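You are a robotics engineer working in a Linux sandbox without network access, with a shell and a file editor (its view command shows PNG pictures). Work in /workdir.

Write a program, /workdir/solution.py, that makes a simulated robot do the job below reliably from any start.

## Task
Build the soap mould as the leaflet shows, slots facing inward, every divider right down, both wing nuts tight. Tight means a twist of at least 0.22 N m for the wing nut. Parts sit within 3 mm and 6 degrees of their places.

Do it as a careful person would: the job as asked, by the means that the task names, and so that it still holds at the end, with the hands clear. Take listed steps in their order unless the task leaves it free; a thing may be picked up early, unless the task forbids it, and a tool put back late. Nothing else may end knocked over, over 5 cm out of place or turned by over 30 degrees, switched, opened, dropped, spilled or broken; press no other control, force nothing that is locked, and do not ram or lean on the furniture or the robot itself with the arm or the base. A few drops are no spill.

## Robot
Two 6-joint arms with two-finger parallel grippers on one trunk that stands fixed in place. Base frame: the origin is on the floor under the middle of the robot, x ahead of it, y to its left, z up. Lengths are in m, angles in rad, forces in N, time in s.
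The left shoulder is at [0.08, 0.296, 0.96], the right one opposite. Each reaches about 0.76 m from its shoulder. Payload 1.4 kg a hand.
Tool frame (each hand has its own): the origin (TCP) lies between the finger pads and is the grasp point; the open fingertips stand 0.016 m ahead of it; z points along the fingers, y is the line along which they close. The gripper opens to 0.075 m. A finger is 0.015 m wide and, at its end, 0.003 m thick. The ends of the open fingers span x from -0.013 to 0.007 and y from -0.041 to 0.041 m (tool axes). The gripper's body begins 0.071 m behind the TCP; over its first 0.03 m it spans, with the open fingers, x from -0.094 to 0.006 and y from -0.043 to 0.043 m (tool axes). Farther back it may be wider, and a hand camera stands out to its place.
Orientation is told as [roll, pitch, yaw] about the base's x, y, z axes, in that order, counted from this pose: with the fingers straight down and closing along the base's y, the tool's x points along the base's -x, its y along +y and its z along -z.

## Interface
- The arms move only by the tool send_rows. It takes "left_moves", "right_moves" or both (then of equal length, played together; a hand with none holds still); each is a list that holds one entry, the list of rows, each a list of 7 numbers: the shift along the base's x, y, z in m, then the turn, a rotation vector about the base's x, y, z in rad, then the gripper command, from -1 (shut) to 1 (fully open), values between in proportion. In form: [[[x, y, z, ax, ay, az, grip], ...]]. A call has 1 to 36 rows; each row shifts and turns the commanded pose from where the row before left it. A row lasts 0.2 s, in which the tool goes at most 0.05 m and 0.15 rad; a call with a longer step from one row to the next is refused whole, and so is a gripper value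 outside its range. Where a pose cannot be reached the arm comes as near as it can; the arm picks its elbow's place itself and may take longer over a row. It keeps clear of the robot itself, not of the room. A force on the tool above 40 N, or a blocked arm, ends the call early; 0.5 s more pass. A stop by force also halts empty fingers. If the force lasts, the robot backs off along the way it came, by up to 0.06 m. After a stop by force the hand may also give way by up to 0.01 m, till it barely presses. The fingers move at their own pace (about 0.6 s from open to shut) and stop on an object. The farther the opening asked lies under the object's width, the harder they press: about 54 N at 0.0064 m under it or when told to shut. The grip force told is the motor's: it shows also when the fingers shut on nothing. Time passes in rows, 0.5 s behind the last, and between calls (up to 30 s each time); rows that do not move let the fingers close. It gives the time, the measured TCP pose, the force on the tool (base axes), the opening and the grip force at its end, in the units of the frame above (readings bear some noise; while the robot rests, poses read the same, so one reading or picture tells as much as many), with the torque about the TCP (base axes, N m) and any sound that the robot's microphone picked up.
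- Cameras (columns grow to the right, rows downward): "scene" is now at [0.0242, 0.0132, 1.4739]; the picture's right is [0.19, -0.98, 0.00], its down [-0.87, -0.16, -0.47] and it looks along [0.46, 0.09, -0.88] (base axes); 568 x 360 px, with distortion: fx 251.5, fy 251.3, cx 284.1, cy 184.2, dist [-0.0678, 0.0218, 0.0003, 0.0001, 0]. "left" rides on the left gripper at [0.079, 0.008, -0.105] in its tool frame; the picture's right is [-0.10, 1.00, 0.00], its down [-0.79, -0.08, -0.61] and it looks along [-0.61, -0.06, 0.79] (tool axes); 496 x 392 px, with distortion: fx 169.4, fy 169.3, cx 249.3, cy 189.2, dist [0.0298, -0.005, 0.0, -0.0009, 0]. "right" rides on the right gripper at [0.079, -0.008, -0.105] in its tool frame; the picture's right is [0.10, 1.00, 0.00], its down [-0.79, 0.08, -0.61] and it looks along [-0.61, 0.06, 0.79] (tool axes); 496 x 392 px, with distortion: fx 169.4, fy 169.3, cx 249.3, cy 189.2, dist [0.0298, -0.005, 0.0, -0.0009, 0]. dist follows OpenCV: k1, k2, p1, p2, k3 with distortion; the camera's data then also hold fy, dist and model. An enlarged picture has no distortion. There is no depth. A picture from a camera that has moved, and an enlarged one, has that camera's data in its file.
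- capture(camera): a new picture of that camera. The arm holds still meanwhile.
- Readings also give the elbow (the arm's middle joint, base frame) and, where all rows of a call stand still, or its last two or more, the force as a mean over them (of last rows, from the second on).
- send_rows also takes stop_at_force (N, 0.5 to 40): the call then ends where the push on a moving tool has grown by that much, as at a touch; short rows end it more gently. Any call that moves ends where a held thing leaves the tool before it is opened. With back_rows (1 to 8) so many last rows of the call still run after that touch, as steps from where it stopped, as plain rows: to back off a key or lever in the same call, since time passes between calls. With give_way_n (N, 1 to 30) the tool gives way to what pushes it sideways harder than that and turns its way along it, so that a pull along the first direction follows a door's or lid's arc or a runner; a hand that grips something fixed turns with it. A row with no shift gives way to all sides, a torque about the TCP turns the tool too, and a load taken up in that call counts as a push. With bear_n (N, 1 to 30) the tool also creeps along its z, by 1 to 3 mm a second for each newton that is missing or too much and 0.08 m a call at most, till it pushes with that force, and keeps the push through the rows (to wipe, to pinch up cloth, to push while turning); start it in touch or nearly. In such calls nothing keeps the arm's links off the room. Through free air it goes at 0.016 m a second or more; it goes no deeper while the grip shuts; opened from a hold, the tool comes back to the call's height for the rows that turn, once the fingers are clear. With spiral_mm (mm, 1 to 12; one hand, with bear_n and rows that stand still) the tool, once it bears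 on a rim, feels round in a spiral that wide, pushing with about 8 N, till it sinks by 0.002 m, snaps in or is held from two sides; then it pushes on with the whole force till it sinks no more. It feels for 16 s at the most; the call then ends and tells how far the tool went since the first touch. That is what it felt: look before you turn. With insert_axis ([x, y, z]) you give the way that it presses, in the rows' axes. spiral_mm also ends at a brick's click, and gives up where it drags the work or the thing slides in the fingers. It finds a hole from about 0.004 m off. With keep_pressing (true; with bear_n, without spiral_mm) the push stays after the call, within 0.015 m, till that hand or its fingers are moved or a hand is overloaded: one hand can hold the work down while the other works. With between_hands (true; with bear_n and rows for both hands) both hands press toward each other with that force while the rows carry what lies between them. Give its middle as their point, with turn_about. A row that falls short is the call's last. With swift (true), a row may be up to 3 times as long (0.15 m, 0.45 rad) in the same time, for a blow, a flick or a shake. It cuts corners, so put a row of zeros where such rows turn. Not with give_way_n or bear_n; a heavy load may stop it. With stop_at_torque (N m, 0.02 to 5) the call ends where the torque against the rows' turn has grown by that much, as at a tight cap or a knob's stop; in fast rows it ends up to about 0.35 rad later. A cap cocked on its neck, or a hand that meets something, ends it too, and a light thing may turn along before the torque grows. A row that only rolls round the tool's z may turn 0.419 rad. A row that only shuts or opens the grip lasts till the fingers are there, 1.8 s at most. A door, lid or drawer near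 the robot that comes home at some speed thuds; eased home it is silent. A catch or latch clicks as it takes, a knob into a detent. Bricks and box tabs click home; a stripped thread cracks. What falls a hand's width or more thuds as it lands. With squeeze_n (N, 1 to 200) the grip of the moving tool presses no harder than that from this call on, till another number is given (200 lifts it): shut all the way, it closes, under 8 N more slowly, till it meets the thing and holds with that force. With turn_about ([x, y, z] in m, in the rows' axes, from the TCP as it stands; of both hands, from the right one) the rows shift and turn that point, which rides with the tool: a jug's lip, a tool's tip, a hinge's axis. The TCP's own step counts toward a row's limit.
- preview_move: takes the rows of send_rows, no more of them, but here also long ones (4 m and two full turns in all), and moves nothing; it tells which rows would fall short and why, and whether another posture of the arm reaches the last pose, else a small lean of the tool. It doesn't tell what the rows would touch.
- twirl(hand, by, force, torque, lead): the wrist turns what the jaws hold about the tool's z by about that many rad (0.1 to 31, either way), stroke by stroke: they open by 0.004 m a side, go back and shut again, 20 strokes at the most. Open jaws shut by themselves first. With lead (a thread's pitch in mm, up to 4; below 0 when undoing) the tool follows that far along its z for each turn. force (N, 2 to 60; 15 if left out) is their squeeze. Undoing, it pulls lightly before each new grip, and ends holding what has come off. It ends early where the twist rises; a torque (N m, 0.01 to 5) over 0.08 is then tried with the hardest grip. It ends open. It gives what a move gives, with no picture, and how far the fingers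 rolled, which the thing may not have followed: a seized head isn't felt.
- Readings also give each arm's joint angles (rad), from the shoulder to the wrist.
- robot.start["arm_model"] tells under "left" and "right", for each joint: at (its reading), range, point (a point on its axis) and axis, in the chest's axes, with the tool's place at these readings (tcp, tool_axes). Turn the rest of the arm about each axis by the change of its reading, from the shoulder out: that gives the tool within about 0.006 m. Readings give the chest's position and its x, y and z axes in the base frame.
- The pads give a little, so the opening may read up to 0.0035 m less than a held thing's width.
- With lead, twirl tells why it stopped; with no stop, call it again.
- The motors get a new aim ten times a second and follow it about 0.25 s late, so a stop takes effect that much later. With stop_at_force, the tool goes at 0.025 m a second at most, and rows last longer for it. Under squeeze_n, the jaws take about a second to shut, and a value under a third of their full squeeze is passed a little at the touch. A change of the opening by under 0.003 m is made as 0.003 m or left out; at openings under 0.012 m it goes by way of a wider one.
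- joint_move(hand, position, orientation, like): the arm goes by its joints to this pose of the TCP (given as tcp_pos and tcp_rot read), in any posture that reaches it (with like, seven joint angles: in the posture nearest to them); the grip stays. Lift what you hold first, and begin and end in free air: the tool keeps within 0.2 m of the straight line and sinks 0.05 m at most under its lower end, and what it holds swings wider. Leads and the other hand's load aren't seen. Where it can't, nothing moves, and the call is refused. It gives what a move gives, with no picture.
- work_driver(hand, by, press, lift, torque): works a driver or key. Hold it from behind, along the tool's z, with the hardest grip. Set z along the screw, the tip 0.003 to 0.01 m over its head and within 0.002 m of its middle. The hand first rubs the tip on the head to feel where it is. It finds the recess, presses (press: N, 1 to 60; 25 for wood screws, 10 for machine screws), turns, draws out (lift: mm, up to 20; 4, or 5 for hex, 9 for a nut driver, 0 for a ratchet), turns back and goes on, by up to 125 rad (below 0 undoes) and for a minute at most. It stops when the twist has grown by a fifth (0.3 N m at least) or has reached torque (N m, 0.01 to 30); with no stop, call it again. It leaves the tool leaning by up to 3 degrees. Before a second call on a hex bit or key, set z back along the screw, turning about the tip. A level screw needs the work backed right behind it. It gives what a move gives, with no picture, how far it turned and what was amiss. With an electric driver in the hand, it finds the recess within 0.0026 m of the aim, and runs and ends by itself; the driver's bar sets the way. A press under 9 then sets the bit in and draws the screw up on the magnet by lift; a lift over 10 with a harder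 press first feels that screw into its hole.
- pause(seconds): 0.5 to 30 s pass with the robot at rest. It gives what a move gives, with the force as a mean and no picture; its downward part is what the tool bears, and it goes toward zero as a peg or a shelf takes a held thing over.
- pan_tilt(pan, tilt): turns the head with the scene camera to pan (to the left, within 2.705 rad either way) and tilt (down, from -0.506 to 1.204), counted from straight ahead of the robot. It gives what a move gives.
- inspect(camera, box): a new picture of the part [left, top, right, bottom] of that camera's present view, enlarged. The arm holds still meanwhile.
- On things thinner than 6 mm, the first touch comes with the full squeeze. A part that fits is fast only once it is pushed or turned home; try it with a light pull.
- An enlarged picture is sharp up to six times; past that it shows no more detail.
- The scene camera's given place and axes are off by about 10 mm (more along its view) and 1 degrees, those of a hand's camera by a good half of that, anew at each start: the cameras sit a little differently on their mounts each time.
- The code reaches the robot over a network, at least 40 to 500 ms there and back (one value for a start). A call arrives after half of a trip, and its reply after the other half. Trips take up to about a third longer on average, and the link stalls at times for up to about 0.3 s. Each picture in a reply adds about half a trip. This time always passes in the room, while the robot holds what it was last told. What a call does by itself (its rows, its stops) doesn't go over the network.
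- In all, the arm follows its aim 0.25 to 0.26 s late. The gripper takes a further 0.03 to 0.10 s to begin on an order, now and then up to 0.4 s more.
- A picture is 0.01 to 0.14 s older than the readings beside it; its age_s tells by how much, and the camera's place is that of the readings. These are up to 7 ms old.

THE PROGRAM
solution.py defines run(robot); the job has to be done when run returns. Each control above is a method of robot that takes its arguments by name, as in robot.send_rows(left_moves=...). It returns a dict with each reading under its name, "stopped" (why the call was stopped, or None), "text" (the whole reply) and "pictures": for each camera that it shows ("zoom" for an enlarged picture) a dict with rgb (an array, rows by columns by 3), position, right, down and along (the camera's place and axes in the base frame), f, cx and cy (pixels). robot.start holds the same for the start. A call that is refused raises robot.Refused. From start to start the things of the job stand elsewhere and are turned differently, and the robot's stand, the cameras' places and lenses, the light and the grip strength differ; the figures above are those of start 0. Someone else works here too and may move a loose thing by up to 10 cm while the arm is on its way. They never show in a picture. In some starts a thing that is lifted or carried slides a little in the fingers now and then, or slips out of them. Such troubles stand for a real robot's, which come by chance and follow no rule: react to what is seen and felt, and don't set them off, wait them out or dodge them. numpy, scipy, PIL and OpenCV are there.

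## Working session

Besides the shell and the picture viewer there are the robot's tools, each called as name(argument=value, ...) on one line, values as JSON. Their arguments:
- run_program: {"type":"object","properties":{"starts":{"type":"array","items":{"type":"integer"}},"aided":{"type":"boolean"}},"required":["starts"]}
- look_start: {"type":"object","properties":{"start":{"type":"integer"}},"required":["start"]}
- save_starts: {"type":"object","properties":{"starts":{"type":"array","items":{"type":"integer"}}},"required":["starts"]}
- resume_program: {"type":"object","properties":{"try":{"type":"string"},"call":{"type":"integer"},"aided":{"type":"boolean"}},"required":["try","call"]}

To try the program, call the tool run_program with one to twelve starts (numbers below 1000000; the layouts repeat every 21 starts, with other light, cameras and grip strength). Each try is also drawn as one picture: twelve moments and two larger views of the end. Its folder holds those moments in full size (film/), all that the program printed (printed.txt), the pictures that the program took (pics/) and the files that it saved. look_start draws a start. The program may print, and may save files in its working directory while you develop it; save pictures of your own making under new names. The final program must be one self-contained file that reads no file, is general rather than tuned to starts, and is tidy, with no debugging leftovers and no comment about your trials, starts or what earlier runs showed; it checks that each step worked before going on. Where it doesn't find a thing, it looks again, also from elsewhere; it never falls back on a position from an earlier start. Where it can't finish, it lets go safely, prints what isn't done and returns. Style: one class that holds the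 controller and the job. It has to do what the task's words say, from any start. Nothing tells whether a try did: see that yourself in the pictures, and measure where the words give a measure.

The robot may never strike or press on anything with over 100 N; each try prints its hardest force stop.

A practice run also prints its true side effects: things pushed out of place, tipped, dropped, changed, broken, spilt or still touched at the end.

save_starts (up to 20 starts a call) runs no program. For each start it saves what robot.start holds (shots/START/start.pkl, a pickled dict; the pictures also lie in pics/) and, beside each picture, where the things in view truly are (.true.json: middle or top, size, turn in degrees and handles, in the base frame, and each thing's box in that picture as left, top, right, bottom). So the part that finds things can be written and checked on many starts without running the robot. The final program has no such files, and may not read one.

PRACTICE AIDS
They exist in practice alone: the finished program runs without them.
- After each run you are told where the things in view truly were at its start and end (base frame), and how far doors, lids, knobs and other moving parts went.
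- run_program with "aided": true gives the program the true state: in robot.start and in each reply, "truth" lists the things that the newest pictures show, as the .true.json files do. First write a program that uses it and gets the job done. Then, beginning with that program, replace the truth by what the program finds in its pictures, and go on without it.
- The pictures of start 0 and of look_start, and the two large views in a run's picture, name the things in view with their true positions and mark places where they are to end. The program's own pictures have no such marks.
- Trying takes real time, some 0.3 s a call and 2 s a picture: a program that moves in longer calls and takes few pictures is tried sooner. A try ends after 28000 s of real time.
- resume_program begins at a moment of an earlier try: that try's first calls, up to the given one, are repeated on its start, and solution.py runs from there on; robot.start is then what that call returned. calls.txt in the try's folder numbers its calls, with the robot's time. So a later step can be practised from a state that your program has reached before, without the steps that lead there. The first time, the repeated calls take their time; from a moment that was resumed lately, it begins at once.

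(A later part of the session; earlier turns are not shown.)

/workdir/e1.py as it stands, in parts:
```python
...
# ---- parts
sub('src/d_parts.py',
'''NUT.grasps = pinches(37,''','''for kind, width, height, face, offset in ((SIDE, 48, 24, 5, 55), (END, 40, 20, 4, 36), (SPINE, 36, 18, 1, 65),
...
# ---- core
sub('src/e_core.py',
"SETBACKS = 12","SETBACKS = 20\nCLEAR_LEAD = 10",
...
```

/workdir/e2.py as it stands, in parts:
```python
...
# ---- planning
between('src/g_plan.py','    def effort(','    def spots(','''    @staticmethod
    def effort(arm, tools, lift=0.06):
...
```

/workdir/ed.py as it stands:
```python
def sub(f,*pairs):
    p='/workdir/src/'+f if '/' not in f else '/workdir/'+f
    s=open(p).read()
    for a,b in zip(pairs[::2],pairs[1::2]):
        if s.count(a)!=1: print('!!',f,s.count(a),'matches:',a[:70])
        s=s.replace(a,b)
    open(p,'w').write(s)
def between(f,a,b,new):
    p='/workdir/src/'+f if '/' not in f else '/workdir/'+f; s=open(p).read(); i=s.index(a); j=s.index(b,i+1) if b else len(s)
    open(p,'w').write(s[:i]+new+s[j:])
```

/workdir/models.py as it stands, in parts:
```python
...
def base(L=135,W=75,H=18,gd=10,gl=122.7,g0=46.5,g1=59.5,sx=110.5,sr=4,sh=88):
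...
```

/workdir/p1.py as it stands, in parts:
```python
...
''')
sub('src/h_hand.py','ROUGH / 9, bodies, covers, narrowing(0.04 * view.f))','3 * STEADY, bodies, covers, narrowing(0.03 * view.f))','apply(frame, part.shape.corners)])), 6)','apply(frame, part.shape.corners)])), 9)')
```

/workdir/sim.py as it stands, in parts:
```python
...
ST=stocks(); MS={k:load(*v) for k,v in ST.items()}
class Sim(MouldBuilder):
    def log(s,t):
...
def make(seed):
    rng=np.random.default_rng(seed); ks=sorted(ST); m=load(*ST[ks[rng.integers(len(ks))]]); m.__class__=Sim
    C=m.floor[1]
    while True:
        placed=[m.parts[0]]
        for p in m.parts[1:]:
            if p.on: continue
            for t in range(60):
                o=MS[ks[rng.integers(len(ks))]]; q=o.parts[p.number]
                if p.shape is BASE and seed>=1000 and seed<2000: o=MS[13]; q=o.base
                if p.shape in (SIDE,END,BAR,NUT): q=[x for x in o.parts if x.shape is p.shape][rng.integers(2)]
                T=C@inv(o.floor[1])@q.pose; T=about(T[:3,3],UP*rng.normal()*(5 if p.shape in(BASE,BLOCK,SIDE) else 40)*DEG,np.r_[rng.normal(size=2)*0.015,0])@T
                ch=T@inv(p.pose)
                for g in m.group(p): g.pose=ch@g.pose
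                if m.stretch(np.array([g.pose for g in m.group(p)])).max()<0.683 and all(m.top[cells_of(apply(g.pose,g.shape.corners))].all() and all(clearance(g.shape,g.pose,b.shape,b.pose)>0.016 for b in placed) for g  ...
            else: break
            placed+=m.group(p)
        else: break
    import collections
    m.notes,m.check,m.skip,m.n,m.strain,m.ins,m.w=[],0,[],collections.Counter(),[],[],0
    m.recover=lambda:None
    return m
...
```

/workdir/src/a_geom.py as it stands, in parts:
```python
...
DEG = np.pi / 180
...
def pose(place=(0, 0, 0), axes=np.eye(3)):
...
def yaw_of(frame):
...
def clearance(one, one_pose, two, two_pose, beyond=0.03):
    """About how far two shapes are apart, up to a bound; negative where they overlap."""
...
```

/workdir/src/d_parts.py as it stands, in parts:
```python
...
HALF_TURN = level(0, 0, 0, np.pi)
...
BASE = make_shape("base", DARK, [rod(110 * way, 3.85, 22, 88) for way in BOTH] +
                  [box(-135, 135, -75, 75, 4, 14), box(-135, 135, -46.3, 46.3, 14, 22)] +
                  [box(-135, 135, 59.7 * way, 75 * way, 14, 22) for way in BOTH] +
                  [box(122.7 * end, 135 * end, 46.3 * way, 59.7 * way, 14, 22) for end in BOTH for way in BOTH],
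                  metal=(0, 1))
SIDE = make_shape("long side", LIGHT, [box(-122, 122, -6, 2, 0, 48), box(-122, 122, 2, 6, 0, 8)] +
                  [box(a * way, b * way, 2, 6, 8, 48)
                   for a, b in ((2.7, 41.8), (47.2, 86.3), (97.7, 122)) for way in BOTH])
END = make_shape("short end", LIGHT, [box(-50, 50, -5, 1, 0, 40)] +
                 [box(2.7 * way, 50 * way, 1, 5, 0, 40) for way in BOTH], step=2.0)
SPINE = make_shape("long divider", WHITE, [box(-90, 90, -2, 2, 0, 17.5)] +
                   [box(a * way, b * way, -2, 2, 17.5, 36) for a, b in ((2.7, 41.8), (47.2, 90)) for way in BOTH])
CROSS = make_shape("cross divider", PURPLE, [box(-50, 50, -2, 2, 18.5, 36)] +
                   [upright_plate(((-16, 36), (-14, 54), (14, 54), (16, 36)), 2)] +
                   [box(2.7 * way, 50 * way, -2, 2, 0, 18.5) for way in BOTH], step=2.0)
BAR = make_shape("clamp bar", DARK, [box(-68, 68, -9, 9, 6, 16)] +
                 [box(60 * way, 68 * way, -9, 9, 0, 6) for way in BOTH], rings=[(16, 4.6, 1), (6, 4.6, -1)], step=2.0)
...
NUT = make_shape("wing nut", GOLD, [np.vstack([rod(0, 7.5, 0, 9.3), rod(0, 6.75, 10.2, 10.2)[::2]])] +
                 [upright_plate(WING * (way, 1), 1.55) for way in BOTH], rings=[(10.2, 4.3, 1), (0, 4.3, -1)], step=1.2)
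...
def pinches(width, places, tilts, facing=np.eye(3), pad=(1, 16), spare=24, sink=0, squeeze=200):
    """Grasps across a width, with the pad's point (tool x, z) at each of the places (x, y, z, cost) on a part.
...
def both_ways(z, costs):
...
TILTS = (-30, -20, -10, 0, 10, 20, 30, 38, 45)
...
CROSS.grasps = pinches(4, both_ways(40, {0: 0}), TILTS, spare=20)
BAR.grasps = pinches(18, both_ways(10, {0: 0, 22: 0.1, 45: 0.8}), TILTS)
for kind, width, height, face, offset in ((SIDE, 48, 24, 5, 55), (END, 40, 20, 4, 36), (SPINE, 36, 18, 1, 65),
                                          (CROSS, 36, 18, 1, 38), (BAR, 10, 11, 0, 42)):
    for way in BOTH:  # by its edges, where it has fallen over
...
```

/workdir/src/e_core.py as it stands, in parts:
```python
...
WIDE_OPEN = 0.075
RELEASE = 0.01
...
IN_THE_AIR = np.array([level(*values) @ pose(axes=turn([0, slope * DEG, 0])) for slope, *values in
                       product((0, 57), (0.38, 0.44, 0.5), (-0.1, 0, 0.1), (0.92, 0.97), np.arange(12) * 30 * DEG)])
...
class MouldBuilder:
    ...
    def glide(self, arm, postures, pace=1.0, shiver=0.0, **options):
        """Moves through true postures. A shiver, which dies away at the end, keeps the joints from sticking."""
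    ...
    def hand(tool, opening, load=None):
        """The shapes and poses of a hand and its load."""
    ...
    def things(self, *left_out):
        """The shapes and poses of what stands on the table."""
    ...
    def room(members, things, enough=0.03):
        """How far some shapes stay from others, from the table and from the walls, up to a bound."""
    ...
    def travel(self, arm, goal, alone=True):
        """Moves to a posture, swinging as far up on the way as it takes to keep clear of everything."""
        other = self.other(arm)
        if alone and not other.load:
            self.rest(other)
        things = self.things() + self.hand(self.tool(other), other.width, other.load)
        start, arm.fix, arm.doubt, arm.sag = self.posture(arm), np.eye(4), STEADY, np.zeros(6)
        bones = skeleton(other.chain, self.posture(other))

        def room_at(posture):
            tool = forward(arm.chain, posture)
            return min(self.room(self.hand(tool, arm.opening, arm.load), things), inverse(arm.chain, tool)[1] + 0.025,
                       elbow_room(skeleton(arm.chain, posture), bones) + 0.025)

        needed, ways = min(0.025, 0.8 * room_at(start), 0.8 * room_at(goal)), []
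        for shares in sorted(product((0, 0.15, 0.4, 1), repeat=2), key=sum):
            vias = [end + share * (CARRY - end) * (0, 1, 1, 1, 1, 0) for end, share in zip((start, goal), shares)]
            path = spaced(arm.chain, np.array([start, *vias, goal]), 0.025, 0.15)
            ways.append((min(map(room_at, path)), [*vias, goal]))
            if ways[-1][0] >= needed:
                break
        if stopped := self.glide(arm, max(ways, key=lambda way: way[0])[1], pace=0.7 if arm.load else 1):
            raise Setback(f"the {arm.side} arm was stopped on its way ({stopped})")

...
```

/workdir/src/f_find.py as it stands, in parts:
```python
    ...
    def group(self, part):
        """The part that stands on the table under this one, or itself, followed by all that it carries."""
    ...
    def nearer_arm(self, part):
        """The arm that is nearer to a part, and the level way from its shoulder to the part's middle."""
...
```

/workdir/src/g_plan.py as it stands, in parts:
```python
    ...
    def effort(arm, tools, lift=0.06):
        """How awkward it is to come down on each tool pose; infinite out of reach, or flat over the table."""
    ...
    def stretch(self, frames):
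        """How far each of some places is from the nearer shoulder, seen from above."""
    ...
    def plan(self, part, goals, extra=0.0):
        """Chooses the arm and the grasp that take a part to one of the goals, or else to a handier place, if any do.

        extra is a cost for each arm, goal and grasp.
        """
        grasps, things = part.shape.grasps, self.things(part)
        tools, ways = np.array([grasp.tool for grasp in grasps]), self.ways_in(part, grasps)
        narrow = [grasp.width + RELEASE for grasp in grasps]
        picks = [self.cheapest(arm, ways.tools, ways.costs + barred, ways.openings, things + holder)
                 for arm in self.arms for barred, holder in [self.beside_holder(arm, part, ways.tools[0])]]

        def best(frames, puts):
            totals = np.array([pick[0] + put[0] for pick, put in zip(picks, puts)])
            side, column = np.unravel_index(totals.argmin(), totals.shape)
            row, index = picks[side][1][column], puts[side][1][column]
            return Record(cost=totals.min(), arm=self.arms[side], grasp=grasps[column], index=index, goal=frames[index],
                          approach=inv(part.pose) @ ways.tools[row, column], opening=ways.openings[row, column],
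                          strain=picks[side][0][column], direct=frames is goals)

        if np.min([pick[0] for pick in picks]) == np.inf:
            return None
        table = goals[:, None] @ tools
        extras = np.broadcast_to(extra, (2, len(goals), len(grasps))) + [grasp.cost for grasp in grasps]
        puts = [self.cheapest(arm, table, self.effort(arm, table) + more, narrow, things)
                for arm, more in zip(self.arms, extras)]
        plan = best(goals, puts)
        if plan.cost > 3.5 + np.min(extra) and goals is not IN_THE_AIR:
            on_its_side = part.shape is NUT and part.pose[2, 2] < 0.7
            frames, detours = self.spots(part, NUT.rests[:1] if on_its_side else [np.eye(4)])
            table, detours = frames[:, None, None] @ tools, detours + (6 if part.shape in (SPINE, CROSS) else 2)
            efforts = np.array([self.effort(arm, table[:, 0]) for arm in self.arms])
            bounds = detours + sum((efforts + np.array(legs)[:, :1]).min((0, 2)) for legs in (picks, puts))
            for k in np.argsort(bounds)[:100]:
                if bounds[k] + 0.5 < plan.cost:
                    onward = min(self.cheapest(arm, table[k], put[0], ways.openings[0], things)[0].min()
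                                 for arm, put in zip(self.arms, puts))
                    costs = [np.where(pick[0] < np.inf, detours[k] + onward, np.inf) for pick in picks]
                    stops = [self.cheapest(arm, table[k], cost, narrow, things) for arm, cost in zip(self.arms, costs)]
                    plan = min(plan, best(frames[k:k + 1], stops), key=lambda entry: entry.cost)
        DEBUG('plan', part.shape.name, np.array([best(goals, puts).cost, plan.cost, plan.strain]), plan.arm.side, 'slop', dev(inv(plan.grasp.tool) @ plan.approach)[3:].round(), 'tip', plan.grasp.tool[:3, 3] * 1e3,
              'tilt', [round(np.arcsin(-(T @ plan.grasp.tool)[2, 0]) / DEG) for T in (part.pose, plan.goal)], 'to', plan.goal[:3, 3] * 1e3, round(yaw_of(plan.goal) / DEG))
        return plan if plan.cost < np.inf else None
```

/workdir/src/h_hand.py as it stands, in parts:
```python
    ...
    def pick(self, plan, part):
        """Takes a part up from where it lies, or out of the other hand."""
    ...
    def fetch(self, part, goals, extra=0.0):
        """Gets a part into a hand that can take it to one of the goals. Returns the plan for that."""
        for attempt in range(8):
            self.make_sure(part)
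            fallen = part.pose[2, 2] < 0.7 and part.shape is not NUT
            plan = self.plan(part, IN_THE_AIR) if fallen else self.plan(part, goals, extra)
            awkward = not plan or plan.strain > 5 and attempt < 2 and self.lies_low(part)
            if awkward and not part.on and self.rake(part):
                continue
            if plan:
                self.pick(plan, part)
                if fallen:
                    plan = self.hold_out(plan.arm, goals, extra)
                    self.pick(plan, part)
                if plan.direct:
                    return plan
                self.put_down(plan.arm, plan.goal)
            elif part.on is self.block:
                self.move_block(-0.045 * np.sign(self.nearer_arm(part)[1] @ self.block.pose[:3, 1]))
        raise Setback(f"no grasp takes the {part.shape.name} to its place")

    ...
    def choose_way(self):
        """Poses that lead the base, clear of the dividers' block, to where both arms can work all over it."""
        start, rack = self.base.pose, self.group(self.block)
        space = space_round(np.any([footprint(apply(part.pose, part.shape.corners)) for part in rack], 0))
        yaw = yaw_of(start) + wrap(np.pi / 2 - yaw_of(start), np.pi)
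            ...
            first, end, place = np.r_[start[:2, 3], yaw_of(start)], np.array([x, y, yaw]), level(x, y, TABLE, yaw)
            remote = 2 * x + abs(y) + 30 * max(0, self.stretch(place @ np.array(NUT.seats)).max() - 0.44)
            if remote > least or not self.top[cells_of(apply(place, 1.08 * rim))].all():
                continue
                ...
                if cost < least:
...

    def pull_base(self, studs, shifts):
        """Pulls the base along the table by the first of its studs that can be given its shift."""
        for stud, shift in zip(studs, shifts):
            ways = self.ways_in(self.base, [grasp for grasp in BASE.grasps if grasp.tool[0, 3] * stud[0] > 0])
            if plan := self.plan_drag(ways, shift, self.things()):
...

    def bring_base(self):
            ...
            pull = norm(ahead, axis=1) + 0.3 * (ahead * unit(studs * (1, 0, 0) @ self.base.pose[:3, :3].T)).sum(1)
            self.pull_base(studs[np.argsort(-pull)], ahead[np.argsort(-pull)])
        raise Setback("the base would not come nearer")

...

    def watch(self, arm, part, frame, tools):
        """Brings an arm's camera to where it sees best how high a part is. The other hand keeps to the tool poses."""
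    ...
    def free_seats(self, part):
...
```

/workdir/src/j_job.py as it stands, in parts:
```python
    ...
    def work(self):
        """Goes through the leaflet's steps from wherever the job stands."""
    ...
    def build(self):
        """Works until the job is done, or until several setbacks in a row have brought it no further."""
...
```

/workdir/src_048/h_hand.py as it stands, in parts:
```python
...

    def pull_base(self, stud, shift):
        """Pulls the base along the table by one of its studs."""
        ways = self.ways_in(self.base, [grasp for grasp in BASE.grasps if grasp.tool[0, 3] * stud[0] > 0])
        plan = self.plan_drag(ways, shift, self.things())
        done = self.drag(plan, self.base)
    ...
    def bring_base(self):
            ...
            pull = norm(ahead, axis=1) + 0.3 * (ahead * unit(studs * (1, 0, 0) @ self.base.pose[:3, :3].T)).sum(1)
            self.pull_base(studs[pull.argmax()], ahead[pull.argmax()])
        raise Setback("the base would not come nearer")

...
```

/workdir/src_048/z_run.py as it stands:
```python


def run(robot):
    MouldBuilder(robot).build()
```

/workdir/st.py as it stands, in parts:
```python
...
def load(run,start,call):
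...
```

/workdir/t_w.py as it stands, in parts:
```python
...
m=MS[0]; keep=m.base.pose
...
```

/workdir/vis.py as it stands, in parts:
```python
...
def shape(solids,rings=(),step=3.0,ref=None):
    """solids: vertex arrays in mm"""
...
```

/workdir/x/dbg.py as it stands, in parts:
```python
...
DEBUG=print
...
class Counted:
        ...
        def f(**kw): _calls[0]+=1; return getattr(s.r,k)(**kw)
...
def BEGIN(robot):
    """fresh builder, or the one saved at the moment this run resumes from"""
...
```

```bash
cd /workdir && python3 - <<'E'
from ed import *
sub('h_hand.py','''            remote = 2 * x + abs(y) + 30 * max(0, self.stretch(place @ np.array(NUT.seats)).max() - 0.44)
''','''            stretch = self.stretch(place @ np.array(NUT.seats)).max()
            remote = 2 * x + abs(y) + 8 * max(0, y - 0.1) + 30 * max(0, stretch - 0.44)
''')
sub('./sim.py','''    C=m.floor[1]
    while True:''','''    if seed>=9000: m=load(*ST[seed-9000]); m.__class__=Sim
    C=m.floor[1]
    while seed<9000:''','''    def watch(s''','''    def pull_base(s,*a):
        super().pull_base(*a)
        for th in s.things(s.base):
            c=clearance(BASE,s.base.pose,*th)
            if c<0.002: s.log('base touches %s|%.0f'%(th[0].name,c*1e3))
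    def move_block(s,*a):
        super().move_block(*a); g=s.group(s.block)
        for th in s.things(*g):
            c=min(clearance(p.shape,p.pose,*th) for p in g)
            if c<0.002: s.log('block touches %s|%.0f'%(th[0].name,c*1e3))
    def put_down(s,arm,f):
        if arm.load.shape in (SPINE,CROSS): s.log('set down '+arm.load.shape.name+'|')
        super().put_down(arm,f)
    def watch(s''')
E
python3 build.py x/e9.py; export OMP_NUM_THREADS=1; timeout 400 python3 -u t_w.py | awk '$1==11||$1==13||$1==16||$1>19'; (timeout 3000 python3 sim.py 200 290 > sim_a.txt 2>&1 &); python3 sim.py 9011 9011; python3 sim.py 1010 1010;  (timeout 2900 python3 sim.py 300 385 > sim_b.txt 2>&1 &)
```

```text
11 [45.  4.] stretch 0.453 gaps 60 22 22
13 [42.  6.] stretch 0.438 gaps 60 22 23
16 [46.  2.] stretch 0.452 gaps 40 23 23
9011 ok 21s {'pick': 18, 'drag base': 5, 'drag clamp ': 1} strain (np.float64(4.9), 'long side') ins (0.9, 'cross divider') block 0
1010 ok 22s {'pick': 18, 'drag base': 6, 'drag clamp ': 2} strain (np.float64(7.6), 'short end') ins (0.9, 'short end') block 0
```

```bash
cd /workdir && for f in runs/0[234]*_start*/printed.txt; do grep -A1 "slipped out" $f | grep -v "^--" | paste - - | sed "s|^|$(echo $f | cut -d/ -f2) |; s/Setback: the//; s/slipped out of the jaws.//; s/in [A-Za-z]* build > work > //" | cut -c1-190; done; ls -d runs/04[678]* | wc -l
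```

```text
034_start4  short end 	  in build > work > fit_in > fetch > pick > check_load call 340 t 596.3
035_start1  wing nut 	  in build > work > fasten > start_nut > set_aside > fetch > pick > slide > glide > send call 734 t 1496.8
035_start5  long side 	  in build > work > fit_in > fetch > pick > slide > glide > send call 284 t 509.9
035_start6  wing nut 	  in build > work > bring_base > set_aside > fetch > pick > slide > glide > send call 144 t 223.8
037_start5  wing nut 	  in build > work > fasten > start_nut > set_aside > fetch > put_down > travel > glide > send call 590 t 1064.7
037_start6  long side 	  in build > work > fit_in > fetch > pick > slide > glide > send call 388 t 610.8
040_start15  short end 	  in build > work > fit_in > fetch > pick > slide > glide > send call 331 t 610.9
040_start19  clamp bar 	  in build > work > fit_in > insert > lower > line_up > travel > glide > send call 578 t 1051.9
044_start19  wing nut 	  in build > work > fasten > start_nut > set_aside > fetch > pick > slide > glide > send call 838 t 1542.8
046_start11  long side 	  in build > work > fit_in > fetch > pick > slide > glide > send call 285 t 547.7
046_start15  short end 	  in build > work > bring_base > set_aside > fetch > pick > slide > glide > send call 128 t 229.3
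046_start4  long side 	  in build > work > bring_base > set_aside > fetch > pick > slide > glide > send call 106 t 189.2
047_start32  clamp bar 	  fit_in > fetch > pick > slide > glide > send call 501 t 838.9
047_start32  wing nut 	  fasten > start_nut > set_aside > fetch > put_down > travel > glide > send call 664 t 1096.0
048_start35  wing nut 	  fasten > start_nut > set_aside > fetch > pick > slide > glide > send call 821 t 1510.8
32
```

```bash
cd /workdir && cat > x/e10.py <<'E'
SCEN=[[(SIDE,.3),(CROSS,0)],[(SIDE,.5),(SPINE,0)],[(END,.3),(CROSS,.3)],[(END,.5),(SPINE,.3)],[(SPINE,.5),(BAR,.4)],[(CROSS,.5),(BAR,.8)],
      [(SIDE,.75),(END,.15)],[(END,.75),(CROSS,0)],[(SPINE,0),(CROSS,.75)],[(CROSS,0),(BAR,.6)],[(SPINE,.75),(NUT,.75)],[(SIDE,.1),(NUT,.9)]]
MAXT=7
def run(robot):
    import traceback
    tag=open('/workdir/x/tag.txt').read().split()
    k=None
    for j in map(int,tag[1:]):
        try: os.mkdir(f'/tmp/scen_{tag[0]}_{j}'); k=j; break
        except FileExistsError: pass
    if k is None: k=int(abs(robot.start['left_tcp_pos'][0])*1e4)%len(SCEN)
    todo=list(SCEN[k]); dropped=[]; print('scenario',k,os.getcwd())
    m,fresh=BEGIN(robot)
    def send_rows(**kw):
        _calls[0]+=1; names=[f.name for f in traceback.extract_stack()]
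        for arm in m.arms:
            if todo and arm.load and arm.load.shape is todo[0][0] and arm.side+'_moves' in kw and arm.load not in dropped:
                rows=kw[arm.side+'_moves'][0]; fr=todo[0][1]
                if ('line_up' in names and 'travel' in names) if fr else ('pick' in names and 'slide' in names):
                    i=int(fr*len(rows)) if fr else 1
                    rows+=[[0,0,0,0,0,0,-1] for _ in range(min(36,i+8)-len(rows))]
                    for r in rows[i:i+3]: r[6]=2*(arm.width+0.016)/WIDE_OPEN-1
                    print('DROP',arm.load.shape.name,fr,'row',i,'of',len(rows)); todo.pop(0); dropped.append(arm.load)
        return robot.send_rows(**kw)
    m.robot.send_rows=send_rows
    seen={}
    def capture(**kw):
        _calls[0]+=1; r=robot.capture(**kw)
        for t in r.get('truth') or []:
            key=(t['name'],tuple(t['centre']))
            if dropped and key not in seen and t.get('tilt') and t['name']!='leaflet': print('TRUTH',t['name'],t['centre'],t['yaw'],'tilt',t['tilt'])
            seen[key]=1
        return r
    m.robot.capture=capture
    for name in ('fit_in','start_nut'):
        def wrapped(part,f=getattr(MouldBuilder,name)):
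            f(m,part)
            if not todo and all(p.done or p.shape is NUT and p.on for p in dropped): print('ALL RECOVERED'); raise SystemExit
        setattr(MouldBuilder,name,staticmethod(wrapped))
    try: m.build()
    except SystemExit: print('stopped')
    print('\n'*1500)
E
echo "a 0 1 2 3 4 5 6 7 8 9 10 11" > x/tag.txt; sleep 560; cat sim_a.txt sim_b.txt | grep -c "^[0-9]"
```

```text
45
```

```bash
cd /workdir && sleep 570; cat sim_a.txt sim_b.txt | grep -c "^[0-9]"
```

```text
86
```

```bash
cd /workdir && sleep 570; cat sim_a.txt sim_b.txt | grep -c "^[0-9]"; cat sim_a.txt sim_b.txt | sed 's/np.float64//' | awk '/^[0-9]/{h=$1} /FAIL/{print} /^   /{print h,$0}' | cut -c1-170 | head -70
```

```text
128
224      block touches wing nut|-5 @fetch>move_block
252      set down long divider| @fetch>put_down
253      set down long divider| @fetch>put_down
256      set down long divider| @fetch>put_down
262      hit long side-long side|2.8 @insert>insert>lower>line_up>travel>travel 
262      hit long side-base|-0.7 @insert>insert>lower>line_up>travel>travel
302      block touches wing nut|-4 @fetch>move_block
309 FAIL the base would not come nearer @bring_base 9s {'pick': 5, 'drag base': 30} strain ((1.2), 'wing nut') ins 0 block 0
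325      elbows|-0.026 @insert>insert>lower>watch>watch>travel>travel
327      hit jaws-leaflet|-5.3 @fetch>rake>drag>drag>approach>travel>travel
346      block touches wing nut|-3 @fetch>move_block
347      set down long divider| @fetch>put_down
350      set down long divider| @fetch>put_down
```

```bash
cd /workdir; pkill -f sim.py; cat sim_a.txt sim_b.txt | grep -c "^[0-9]"; cat sim_a.txt sim_b.txt | sed 's/np.float64//' | awk '/^[0-9]/{h=$1} /FAIL/{print} /^   /{print h,$0}' | awk '($1>263&&$1<300)||$1>360' | cut -c1-170; export OMP_NUM_THREADS=1; for s in 309 262 327 252; do python3 sim.py $s $s -v > sim_v$s.txt; cp v/sim0.png v/s${s}a.png; cp v/sim1.png v/s${s}b.png; done; grep -E "^base|dragged" sim_v309.txt | head -22 | cut -c1-110; grep -B4 -A1 '!!' sim_v262.txt | cut -c1-170; grep -B1 -A3 '!!' sim_v327.txt | cut -c1-170;  grep "plan long div" sim_v252.txt | cut -c1-170; python3 -c "
import cv2,numpy as np
cv2.imwrite('v/m.png',cv2.resize(np.vstack([np.hstack([cv2.imread(f'v/s{s}{k}.png') for s in (309,262,327,252)]) for k in 'ab']),None,fx=.5,fy=.5,interpolation=cv2.INTER_AREA))"
```

```text
150
270 FAIL no grasp takes the clamp bar to its place @fit_in>fetch 17s {'pick': 12, 'drag base': 4, 'drag cross ': 4, 'drag clamp ': 8} strain ((7.5), 'long divider') ins (
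274 FAIL no grasp takes the clamp bar to its place @fit_in>fetch 16s {'pick': 12, 'drag base': 4} strain ((1.7), 'clamp bar') ins (1.0, 'short end') block 0
373      block touches wing nut|-4 @fetch>move_block
base [667.65 118.86] 100.22958079965089 left 0.2660919985248118
  dragged base left [-54.07 -31.59   0.  ] [-62.7  -36.64   0.  ] [ 1.2 -0.1  1.4]
base [636.88  94.2 ] 112.91370931293916 left 0.251691684390944
  dragged base left [-9.01 -5.29  0.  ] [-17.63 -10.36   0.  ] [ 1.2 -0.1  1.4]
base [631.57  90.55] 115.02104103792617 left 0.24940208749289627
  dragged base left [ 0. -0.  0.] [ 0. -0.  0.] [ 1.2 -0.1  1.4]
base [631.57  90.55] 115.02104103792617 left 0.24940208749289627
  dragged base left [ 0. -0.  0.] [ 0. -0.  0.] [ 1.2 -0.1  1.4]
base [631.57  90.55] 115.02104103792617 left 0.24940208749289627
  dragged base left [ 0. -0.  0.] [ 0. -0.  0.] [ 1.2 -0.1  1.4]
base [631.57  90.55] 115.02104103792617 left 0.24940208749289627
  dragged base left [ 0. -0.  0.] [ 0. -0.  0.] [ 1.2 -0.1  1.4]
base [631.57  90.55] 115.02104103792617 left 0.24940208749289627
  dragged base left [ 0. -0.  0.] [ 0. -0.  0.] [ 1.2 -0.1  1.4]
base [631.57  90.55] 115.02104103792617 left 0.24940208749289627
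  dragged base left [ 0. -0.  0.] [ 0. -0.  0.] [ 1.2 -0.1  1.4]
base [631.57  90.55] 115.02104103792617 left 0.24940208749289627
  dragged base left [ 0. -0.  0.] [ 0. -0.  0.] [ 1.2 -0.1  1.4]
base [631.57  90.55] 115.02104103792617 left 0.24940208749289627
  dragged base left [ 0. -0.  0.] [ 0. -0.  0.] [ 1.2 -0.1  1.4]
base [631.57  90.55] 115.02104103792617 left 0.24940208749289627
  dragged base left [ 0. -0.  0.] [ 0. -0.  0.] [ 1.2 -0.1  1.4]
  watch [358 358 358 257 290 290 290 261 209 209 209 208 208 208 181] [ 0.21 -0.15  0.93]
plan long side [8.29 8.29 7.18] left slop [23.  2. 14.] tip [-51.24   0.    45.58] tilt [-10, -10] to [313.13  61.95 754.  ] -92
  approach miss [-0.  0. -0. -0. -0. -0.] [ 2.2 -0.2 -0.1]
  width 0.011 0.012
   !! hit long side-long side|2.8 @insert>insert>lower>line_up>travel>travel
   !! hit long side-base|-0.7 @insert>insert>lower>line_up>travel>travel
   !! hit long side-long side|-0.8 @insert>insert>lower>line_up>travel>travel
   !! hit long side-base|-4.0 @insert>insert>lower>line_up>travel>travel
   !! hit long side-long side|-3.3 @insert>insert>lower>line_up>travel>travel
   !! hit long side-base|-3.5 @insert>insert>lower>line_up>travel>travel
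   !! hit long side-long side|-3.6 @insert>insert>lower>line_up>travel>travel
   !! hit long side-long side|-3.7 @insert>insert>lower>line_up>travel>travel
   !! hit long side-long side|-3.9 @insert>insert>lower>line_up>travel>travel
   !! hit long side-long side|1.5 @insert>insert>lower>line_up>travel>travel
   !! hit long side-base|1.6 @insert>insert>lower>line_up>travel>travel
   !! hit long side-base|-0.1 @insert>insert>lower>line_up>travel>travel
  watch [189  92  92  88  88  88  90  75  70  70  61  61  48  41  41] [ 0.47 -0.26  0.96]
plan clamp bar [  inf 15.18  6.7 ] left slop [14.  0. 14.] tip [55.61 -0.   22.02] tilt [45, 45] to [390. 300. 740.] 120
   !! hit jaws-leaflet|-5.3 @fetch>rake>drag>drag>approach>travel>travel
  approach miss [ 1.6  1.6  1.9 -0.   0.  -0. ] [ 1.6 -0.5  0.8]
  dragged clamp bar left [-80.   0.   0.] [-85.   0.  -0.] [ 1.6 -0.5  0.8]
plan clamp bar [ inf 8.49 1.1 ] left slop [ 0.  0. -0.] tip [30.87  0.   23.36] tilt [-30, -30] to [390. 300. 740.] 90
plan long divider [  inf 17.28  6.51] right slop [12.  1.  4.] tip [74.06 -0.   34.22] tilt [38, 38] to [450. 270. 740.] -120
plan long divider [1.32 1.32 0.35] left slop [0. 0. 0.] tip [23.79 -0.   36.93] tilt [10, 10] to [464.21  -0.08 762.  ] 88
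```

View /workdir/v/m.png

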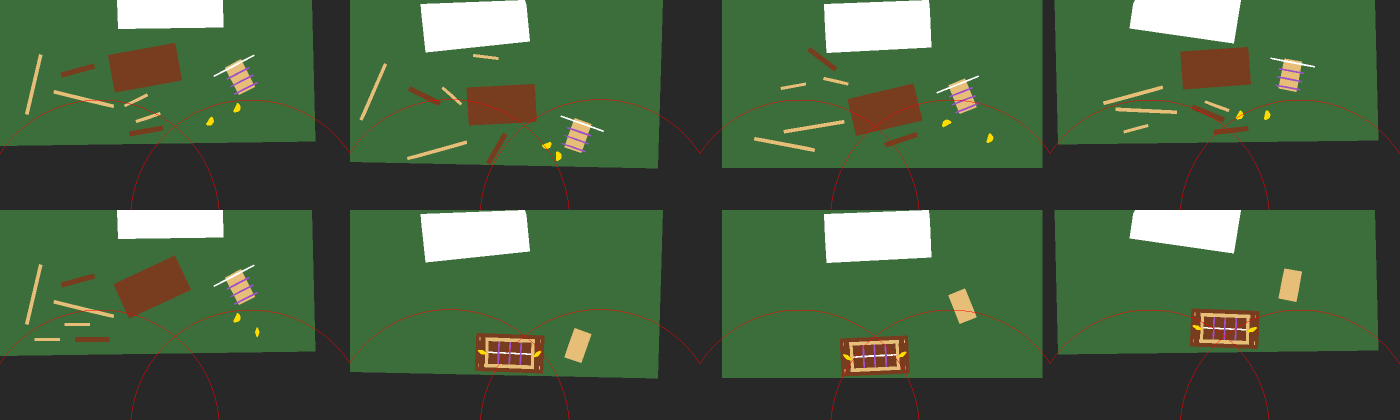

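```bash
cd /workdir && python3 - <<'E'
from ed import *
sub('h_hand.py','''    def pull_base(self, studs, shifts):
        """Pulls the base along the table by the first of its studs that can be given its shift."""
        for stud, shift in zip(studs, shifts):
''','''    def pull_base(self, stud, shift):
        """Pulls the base along the table by a stud or, if that is out of reach, lengthwise by the other one."""
        for stud, shift in ((stud, shift), (stud * (-1, 1, 1), -0.4 * stud[0] * self.base.pose[:3, 0])):
''','''            self.pull_base(studs[np.argsort(-pull)], ahead[np.argsort(-pull)])
''','''            self.pull_base(studs[pull.argmax()], ahead[pull.argmax()])
''','''            if plan:
                self.pick(plan, part)
                if fallen:''','''            if part.on is self.block and not (plan and (plan.direct or abs(self.block_shift) > 0.06)):
                self.move_block(-0.045 * np.sign(self.nearer_arm(part)[1] @ self.block.pose[:3, 1]))
            elif plan:
                self.pick(plan, part)
                if fallen:''','''            elif part.on is self.block:
                self.move_block(-0.045 * np.sign(self.nearer_arm(part)[1] @ self.block.pose[:3, 1]))
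        raise''','''        raise''')
sub('e_core.py','''        if stopped := self.glide(arm, max(ways''','''        DEBUG('  travel', needed, np.array([way[0] for way in ways]) * 1e3, start / DEG, goal / DEG) if max(way[0] for way in ways) < 0.004 else 0
        if stopped := self.glide(arm, max(ways''')
E
python3 build.py x/e9.py; export OMP_NUM_THREADS=1; (for s in 309 15 252 253 256 347 350; do python3 sim.py $s $s; done > sim_a.txt &) ; for s in 262 327 270 274; do python3 sim.py $s $s -v > sim_v$s.txt; cp v/sim0.png v/s${s}a.png; cp v/sim1.png v/s${s}b.png; done; grep "  travel" sim_v262.txt sim_v327.txt; tail -12 sim_v270.txt | cut -c1-150; python3 t_f.py 270 274 | tail -2; sleep 45; cat sim_a.txt | cut -c1-200
```

```text
sim_v262.txt:  travel -0.00681200752458988 [-3.98] [  30.16   60.13  -37.44   40.55    1.62 -113.63] [-45.77  28.31  12.11  56.53   7.21  45.83]
  approach miss [-0. -0.  3.  0.  0.  0.] [ 1.2 -0.1  1.4]
  dragged clamp bar left [80.  0.  0.] [85.  0.  0.] [ 1.2 -0.1  1.4]
plan clamp bar [inf inf inf] left slop [-0.  0. -0.] tip [ 8.87  0.   23.36] tilt [-30, -30] to [ 452.48 -109.99  796.  ] -179
  approach miss [ 0. -0.  3.  0. -0.  0.] [ 1.2 -0.1  1.4]
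  dragged clamp bar left [-80.   0.   0.] [-85.  -0.   0.] [ 1.2 -0.1  1.4]
plan clamp bar [inf inf 1.2] left slop [-0.  0. -0.] tip [ 8.87  0.   23.36] tilt [-30, -30] to [ 452.48 -109.99  796.  ] -179
  approach miss [-0. -0.  3.  0. -0. -0.] [ 1.2 -0.1  1.4]
  dragged clamp bar left [80.  0.  0.] [85.  0.  0.] [ 1.2 -0.1  1.4]
plan clamp bar [inf inf inf] left slop [-0.  0. -0.] tip [ 8.87  0.   23.36] tilt [-30, -30] to [ 452.48 -109.99  796.  ] -179
  approach miss [0. 0. 3. 0. 0. 0.] [ 1.2 -0.1  1.4]
  dragged clamp bar left [-80.   0.   0.] [-85.  -0.   0.] [ 1.2 -0.1  1.4]
270 FAIL no grasp takes the clamp bar to its place @fit_in>fetch 18s {'pick': 12, 'drag base': 4, 'drag cross ': 4, 'drag clamp ': 8} strain (np.float
270 no grasp takes the clamp bar to its place [0.35 0.28] r 0.291 yaw-radial 19 near [(100, 'base'), (100, 'clamp bar')]
274 no grasp takes the clamp bar to its place [0.72 0.33] r 0.659 yaw-radial -17 near [(100, 'base'), (100, 'clamp bar')]
309 ok 26s {'pick': 19, 'drag base': 7, 'drag cross ': 2, 'drag clamp ': 2} strain (np.float64(6.1), 'long divider') ins (2.6, 'clamp bar') block 0
15 ok 31s {'drag base': 7, 'pick': 15} strain (np.float64(6.5), 'long side') ins (1.1, 'clamp bar') block 0
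252 ok 22s {'pick': 19, 'drag base': 5, 'drag cross ': 4} strain (np.float64(3.6), 'long divider') ins (1.2, 'long divider') block 0
253 ok 23s {'pick': 17, 'drag base': 5, 'drag cross ': 4, 'drag clamp ': 1} strain (np.float64(6.2), 'short end') ins (2.1, 'clamp bar') block 0
256 ok 27s {'pick': 18, 'drag base': 7, 'drag cross ': 2} strain (np.float64(4.2), 'short end') ins (0.7, 'short end') block 0
347 ok 20s {'pick': 17, 'drag base': 5, 'drag cross ': 2} strain (np.float64(6.7), 'long side') ins (0.8, 'cross divider') block 0
```

```bash
cd /workdir && cat > t_g.py <<'E'
from sim import *
for seed in (274,270):
    m=make(seed)
    try: m.work()
    except Setback as e: print(e)
    p=[q for q in m.parts if q.shape is BAR and not q.done][0]
    print('base',m.base.pose[:2,3],yaw_of(m.base.pose)/DEG,[a.offsets/DEG for a in m.arms])
    seats=m.free_seats(p); seats+=[s@HALF_TURN for s in seats]; goals=m.base.pose@np.array(seats); print(goals[:,:3,3])
    tools=np.array([g.tool for g in BAR.grasps]); table=goals[:,None]@tools
    for arm in m.arms:
        e=m.effort(arm,table); print(arm.side,np.isfinite(e).sum())
        for r,c in np.argwhere(np.isfinite(e))[:14]: print('  ',r,c,round(e[r,c],1),round(m.room(m.hand(table[r,c],0.028),m.things(p),0.015)*1e3,2),end='')
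        print()
E
OMP_NUM_THREADS=1 python3 t_g.py; tail -2 sim_a.txt | cut -c1-200
```

```text
no grasp takes the clamp bar to its place
base [ 0.46 -0.  ] 91.2357627705894 [array([-0.22,  0.12, -0.15, -0.02,  0.85, -1.64]), array([-0.42, -0.11, -0.05, -0.1 ,  0.54, -1.48])]
[[ 0.46 -0.11  0.8 ]
 [ 0.46 -0.11  0.8 ]]
left 22
   0 16 1.3 0.31   0 17 1.7 -0.24   0 34 1.3 0.31   0 35 1.6 -0.24   0 51 1.1 0.96   0 52 1.5 0.31   0 53 1.9 -0.24   0 71 1.5 -0.24   0 87 1.2 0.96   0 88 1.7 0.31   0 89 2.3 -0.24   1 7 1.3 0.31   1 8 1.7 -0.24   1 24 1.1 0.96
right 58
   0 12 0.8 4.0   0 13 0.3 2.72   0 14 0.5 1.95   0 15 0.7 0.96   0 16 0.9 0.31   0 17 1.2 -0.24   0 31 0.4 2.72   0 32 0.5 1.95   0 33 0.7 0.96   0 34 0.9 0.31   0 35 1.2 -0.24   0 48 0.5 4.0   0 49 0.3 2.72   0 50 0.5 1.95
no grasp takes the clamp bar to its place
base [0.45 0.  ] 90.64597643840388 [array([-0.01, -0.21,  0.38,  1.51,  2.71,  0.43]), array([ 1.16, -0.08,  0.01, -0.7 , -0.83,  2.59])]
[[ 0.45 -0.11  0.8 ]
 [ 0.45 -0.11  0.8 ]]
left 24
   0 15 3.1 0.96   0 16 1.4 0.31   0 17 1.8 -0.24   0 34 1.3 0.31   0 35 1.6 -0.24   0 51 1.1 0.96   0 52 1.5 0.31   0 53 2.0 -0.24   0 71 1.5 -0.24   0 87 1.3 0.96   0 88 1.8 0.31   0 89 2.5 -0.24   1 6 3.1 0.96   1 7 1.4 0.31
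right 60
   0 12 0.7 4.0   0 13 0.3 2.72   0 14 0.5 1.95   0 15 0.7 0.96   0 16 0.9 0.31   0 17 1.2 -0.24   0 30 1.8 4.0   0 31 0.4 2.72   0 32 0.5 1.95   0 33 0.7 0.96   0 34 0.9 0.31   0 35 1.2 -0.24   0 48 0.5 4.0   0 49 0.3 2.72
347 ok 20s {'pick': 17, 'drag base': 5, 'drag cross ': 2} strain (np.float64(6.7), 'long side') ins (0.8, 'cross divider') block 0
350 ok 23s {'pick': 17, 'drag base': 5, 'drag cross ': 2} strain (np.float64(5.4), 'short end') ins (1.2, 'long divider') block 0
```

```bash
cd /workdir && python3 - <<'E'
from ed import *
sub('e_core.py','''        DEBUG('  travel', needed, np.array([way[0] for way in ways]) * 1e3, start / DEG, goal / DEG) if max(way[0] for way in ways) < 0.004 else 0
''','','''        needed, ways = min(0.025, 0.8 * room_at(start), 0.8 * room_at(goal)), []
''','''        needed, ways = np.clip(0.8 * min(room_at(start), room_at(goal)), 0.004, 0.025), []
''','''            ways.append((min(map(room_at, path)), [*vias, goal]))
            if ways[-1][0] >= needed:
''','''            ways.append((sum(max(0, needed - room_at(posture)) ** 2 for posture in path), [*vias, goal]))
            if not ways[-1][0]:
''','''self.glide(arm, max(ways,''','''self.glide(arm, min(ways,''')
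sub('d_parts.py','''BAR.grasps = pinches(18, both_ways(10, {0: 0, 22: 0.1, 45: 0.8}), TILTS)
''','''BAR.grasps = pinches(18, both_ways(10, {0: 0, 22: 0.1, 45: 0.8}), TILTS)
BAR.grasps += pinches(18, both_ways(12, {22: 4}), TILTS[-3:])
''')
sub('h_hand.py','''            fallen = part.pose[2, 2] < 0.7 and part.shape is not NUT
            plan = self.plan(part, IN_THE_AIR) if fallen else self.plan(part, goals, extra)
''','''            plan = self.plan(part, goals, extra) if part.pose[2, 2] > 0.7 or part.shape is NUT else None
            hand_over = not (plan or part.on or part.shape is NUT)
            if hand_over:
                plan = self.plan(part, IN_THE_AIR)
''','''                if fallen:
''','''                if hand_over:
''')
E
sed -n '/def fetch/,/no grasp takes/p' src/h_hand.py; python3 build.py x/e9.py; export OMP_NUM_THREADS=1; (for s in 262 270; do python3 sim.py $s $s; done > sim_a.txt &) ; for s in 274 9010 9016; do python3 sim.py $s $s; done | cut -c1-200; cat sim_a.txt | cut -c1-200
```

```text
    def fetch(self, part, goals, extra=0.0):
        """Gets a part into a hand that can take it to one of the goals. Returns the plan for that."""
        for attempt in range(8):
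            self.make_sure(part)
            plan = self.plan(part, goals, extra) if part.pose[2, 2] > 0.7 or part.shape is NUT else None
            hand_over = not (plan or part.on or part.shape is NUT)
            if hand_over:
                plan = self.plan(part, IN_THE_AIR)
            awkward = not plan or plan.strain > 5 and attempt < 2 and self.lies_low(part)
            if awkward and not part.on and self.rake(part):
                continue
            if part.on is self.block and not (plan and (plan.direct or abs(self.block_shift) > 0.06)):
                self.move_block(-0.045 * np.sign(self.nearer_arm(part)[1] @ self.block.pose[:3, 1]))
            elif plan:
                self.pick(plan, part)
                if hand_over:
                    plan = self.hold_out(plan.arm, goals, extra)
                    self.pick(plan, part)
                if plan.direct:
                    return plan
                self.put_down(plan.arm, plan.goal)
        raise Setback(f"no grasp takes the {part.shape.name} to its place")
274 FAIL no grasp takes the clamp bar to its place @fit_in>fetch 18s {'pick': 20, 'drag base': 4} strain (np.float64(1.7), 'clamp bar') ins (1.0, 'short end') block 0
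9010 ok 22s {'pick': 17, 'drag base': 2, 'drag cross ': 4} strain (np.float64(9.3), 'short end') ins (1.0, 'short end') block 0 
     block touches wing nut|-4 @fetch>move_block
9016 ok 18s {'pick': 16, 'drag base': 4, 'drag clamp ': 1} strain (np.float64(7.6), 'short end') ins (1.6, 'clamp bar') block 0
262 ok 30s {'pick': 19, 'drag base': 4} strain (np.float64(7.8), 'short end') ins (1.2, 'cross divider') block 0
270 ok 19s {'pick': 16, 'drag base': 4, 'drag cross ': 4} strain (np.float64(7.5), 'long divider') ins (1.1, 'clamp bar') block 0
```

```bash
cd /workdir && export OMP_NUM_THREADS=1; python3 sim.py 274 274 -v | grep "plan clamp" | head -12 | cut -c1-150
```

```text
plan clamp bar [18.16 10.81  1.73] left slop [ 0. -0. -0.] tip [-10.61   0.    22.02] tilt [45, 45] to [480. 300. 740.] -60
plan clamp bar [4.74 4.74 0.4 ] left slop [ 0.  0. -0.] tip [-21.   0.  26.] tilt [0, 0] to [455.26 109.95 796.  ] 1
plan clamp bar [17.3  16.38  1.68] left slop [ 0. -0.  0.] tip [-31.06   0.    23.22] tilt [38, 38] to [450. 390. 740.] 90
plan clamp bar [15.   13.81  0.3 ] left slop [0. 0. 0.] tip [ 1.  0. 26.] tilt [0, 0] to [450. 390. 740.] 90
plan clamp bar [15.   13.81  0.3 ] left slop [0. 0. 0.] tip [ 1.  0. 26.] tilt [0, 0] to [450. 390. 740.] 90
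plan clamp bar [15.   13.81  0.3 ] left slop [0. 0. 0.] tip [ 1.  0. 26.] tilt [0, 0] to [450. 390. 740.] 90
plan clamp bar [15.   13.81  0.3 ] left slop [0. 0. 0.] tip [ 1.  0. 26.] tilt [0, 0] to [450. 390. 740.] 90
plan clamp bar [15.   13.81  0.3 ] left slop [0. 0. 0.] tip [ 1.  0. 26.] tilt [0, 0] to [450. 390. 740.] 90
plan clamp bar [15.   13.81  0.3 ] left slop [0. 0. 0.] tip [ 1.  0. 26.] tilt [0, 0] to [450. 390. 740.] 90
plan clamp bar [15.   13.81  0.3 ] left slop [0. 0. 0.] tip [ 1.  0. 26.] tilt [0, 0] to [450. 390. 740.] 90
```

```bash
cd /workdir && python3 - <<'E'
from ed import *
sub('g_plan.py','''        narrow = [grasp.width + RELEASE for grasp in grasps]
''','''        narrow, prices = [grasp.width + RELEASE for grasp in grasps], [grasp.cost for grasp in grasps]
''','''len(grasps))) + [grasp.cost for grasp in grasps]
''','''len(grasps))) + prices
''','table[k], put[0], ways','table[k], put[0] + prices, ways')
E
python3 build.py x/e9.py; export OMP_NUM_THREADS=1; (python3 sim.py 9000 9009 > sim_a.txt &) ; python3 sim.py 274 274;  python3 sim.py 9010 9019 > sim_b.txt; sleep 15; cat sim_a.txt sim_b.txt | sed 's/np.float64//' | cut -c1-200
```

```text
274 ok 20s {'pick': 18, 'drag base': 4} strain (np.float64(5.6), 'clamp bar') ins (1.5, 'clamp bar') block 0
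9000 ok 22s {'pick': 17, 'drag base': 4} strain ((4.6), 'short end') ins (0.7, 'long side') block 0
9001 ok 24s {'pick': 17, 'drag base': 4} strain ((1.3), 'short end') ins (1.8, 'short end') block 0
9002 ok 23s {'pick': 16, 'drag base': 4} strain ((2.2), 'wing nut') ins (0.9, 'clamp bar') block 0
9003 ok 19s {'pick': 15, 'drag base': 5} strain ((3.6), 'short end') ins (1.8, 'short end') block 0
9004 ok 29s {'pick': 21, 'drag base': 6} strain ((5.6), 'clamp bar') ins (1.7, 'cross divider') block 0
9005 ok 32s {'pick': 20, 'drag base': 4} strain ((1.2), 'long divider') ins (1.0, 'long side') block 0
9006 ok 20s {'pick': 19, 'drag base': 5} strain ((2.8), 'long divider') ins (0.9, 'short end') block 0
9007 ok 23s {'pick': 16, 'drag base': 5} strain ((4.0), 'clamp bar') ins (1.0, 'short end') block 0
9008 ok 26s {'pick': 21, 'drag base': 4} strain ((4.4), 'clamp bar') ins (0.7, 'short end') block 0
9009 ok 18s {'pick': 16, 'drag base': 4} strain ((8.2), 'short end') ins (0.9, 'short end') block 0
9010 ok 18s {'pick': 17, 'drag base': 2, 'drag cross ': 4} strain ((9.3), 'short end') ins (1.0, 'short end') block 0 
     block touches wing nut|-4 @fetch>move_block
9011 ok 18s {'pick': 18, 'drag base': 5, 'drag clamp ': 1} strain ((4.9), 'long side') ins (0.9, 'cross divider') block 0
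9012 ok 23s {'pick': 16, 'drag base': 3, 'drag wing n': 1} strain ((6.1), 'short end') ins (1.3, 'short end') block 0 
     hit jaws-clamp bar|2.7 @start_nut>set_aside>fetch>rake>drag>drag>approach>travel>travel
9013 ok 17s {'pick': 16, 'drag base': 6} strain ((7.3), 'short end') ins (1.3, 'cross divider') block 0
9014 ok 23s {'pick': 18, 'drag base': 5} strain ((7.3), 'short end') ins (0.8, 'cross divider') block 0
9015 ok 27s {'pick': 18, 'drag base': 6} strain ((1.2), 'wing nut') ins (0.7, 'short end') block 0
9016 ok 17s {'pick': 16, 'drag base': 4, 'drag clamp ': 1} strain ((7.6), 'short end') ins (1.6, 'clamp bar') block 0
9017 ok 28s {'pick': 18, 'drag base': 5, 'drag clamp ': 2} strain ((3.9), 'clamp bar') ins (1.2, 'long divider') block 0
9018 ok 25s {'pick': 16, 'drag base': 3} strain ((4.5), 'long side') ins (1.5, 'clamp bar') block 0
9019 ok 26s {'pick': 18, 'drag base': 4, 'drag clamp ': 1} strain ((1.2), 'wing nut') ins (1.6, 'short end') block 0
```

```bash
cd /workdir && python3 build.py x/e10.py && rm -rf src_049 && cp -r src src_049 && python3 -c "import solution"
```

```text
(no output)
```

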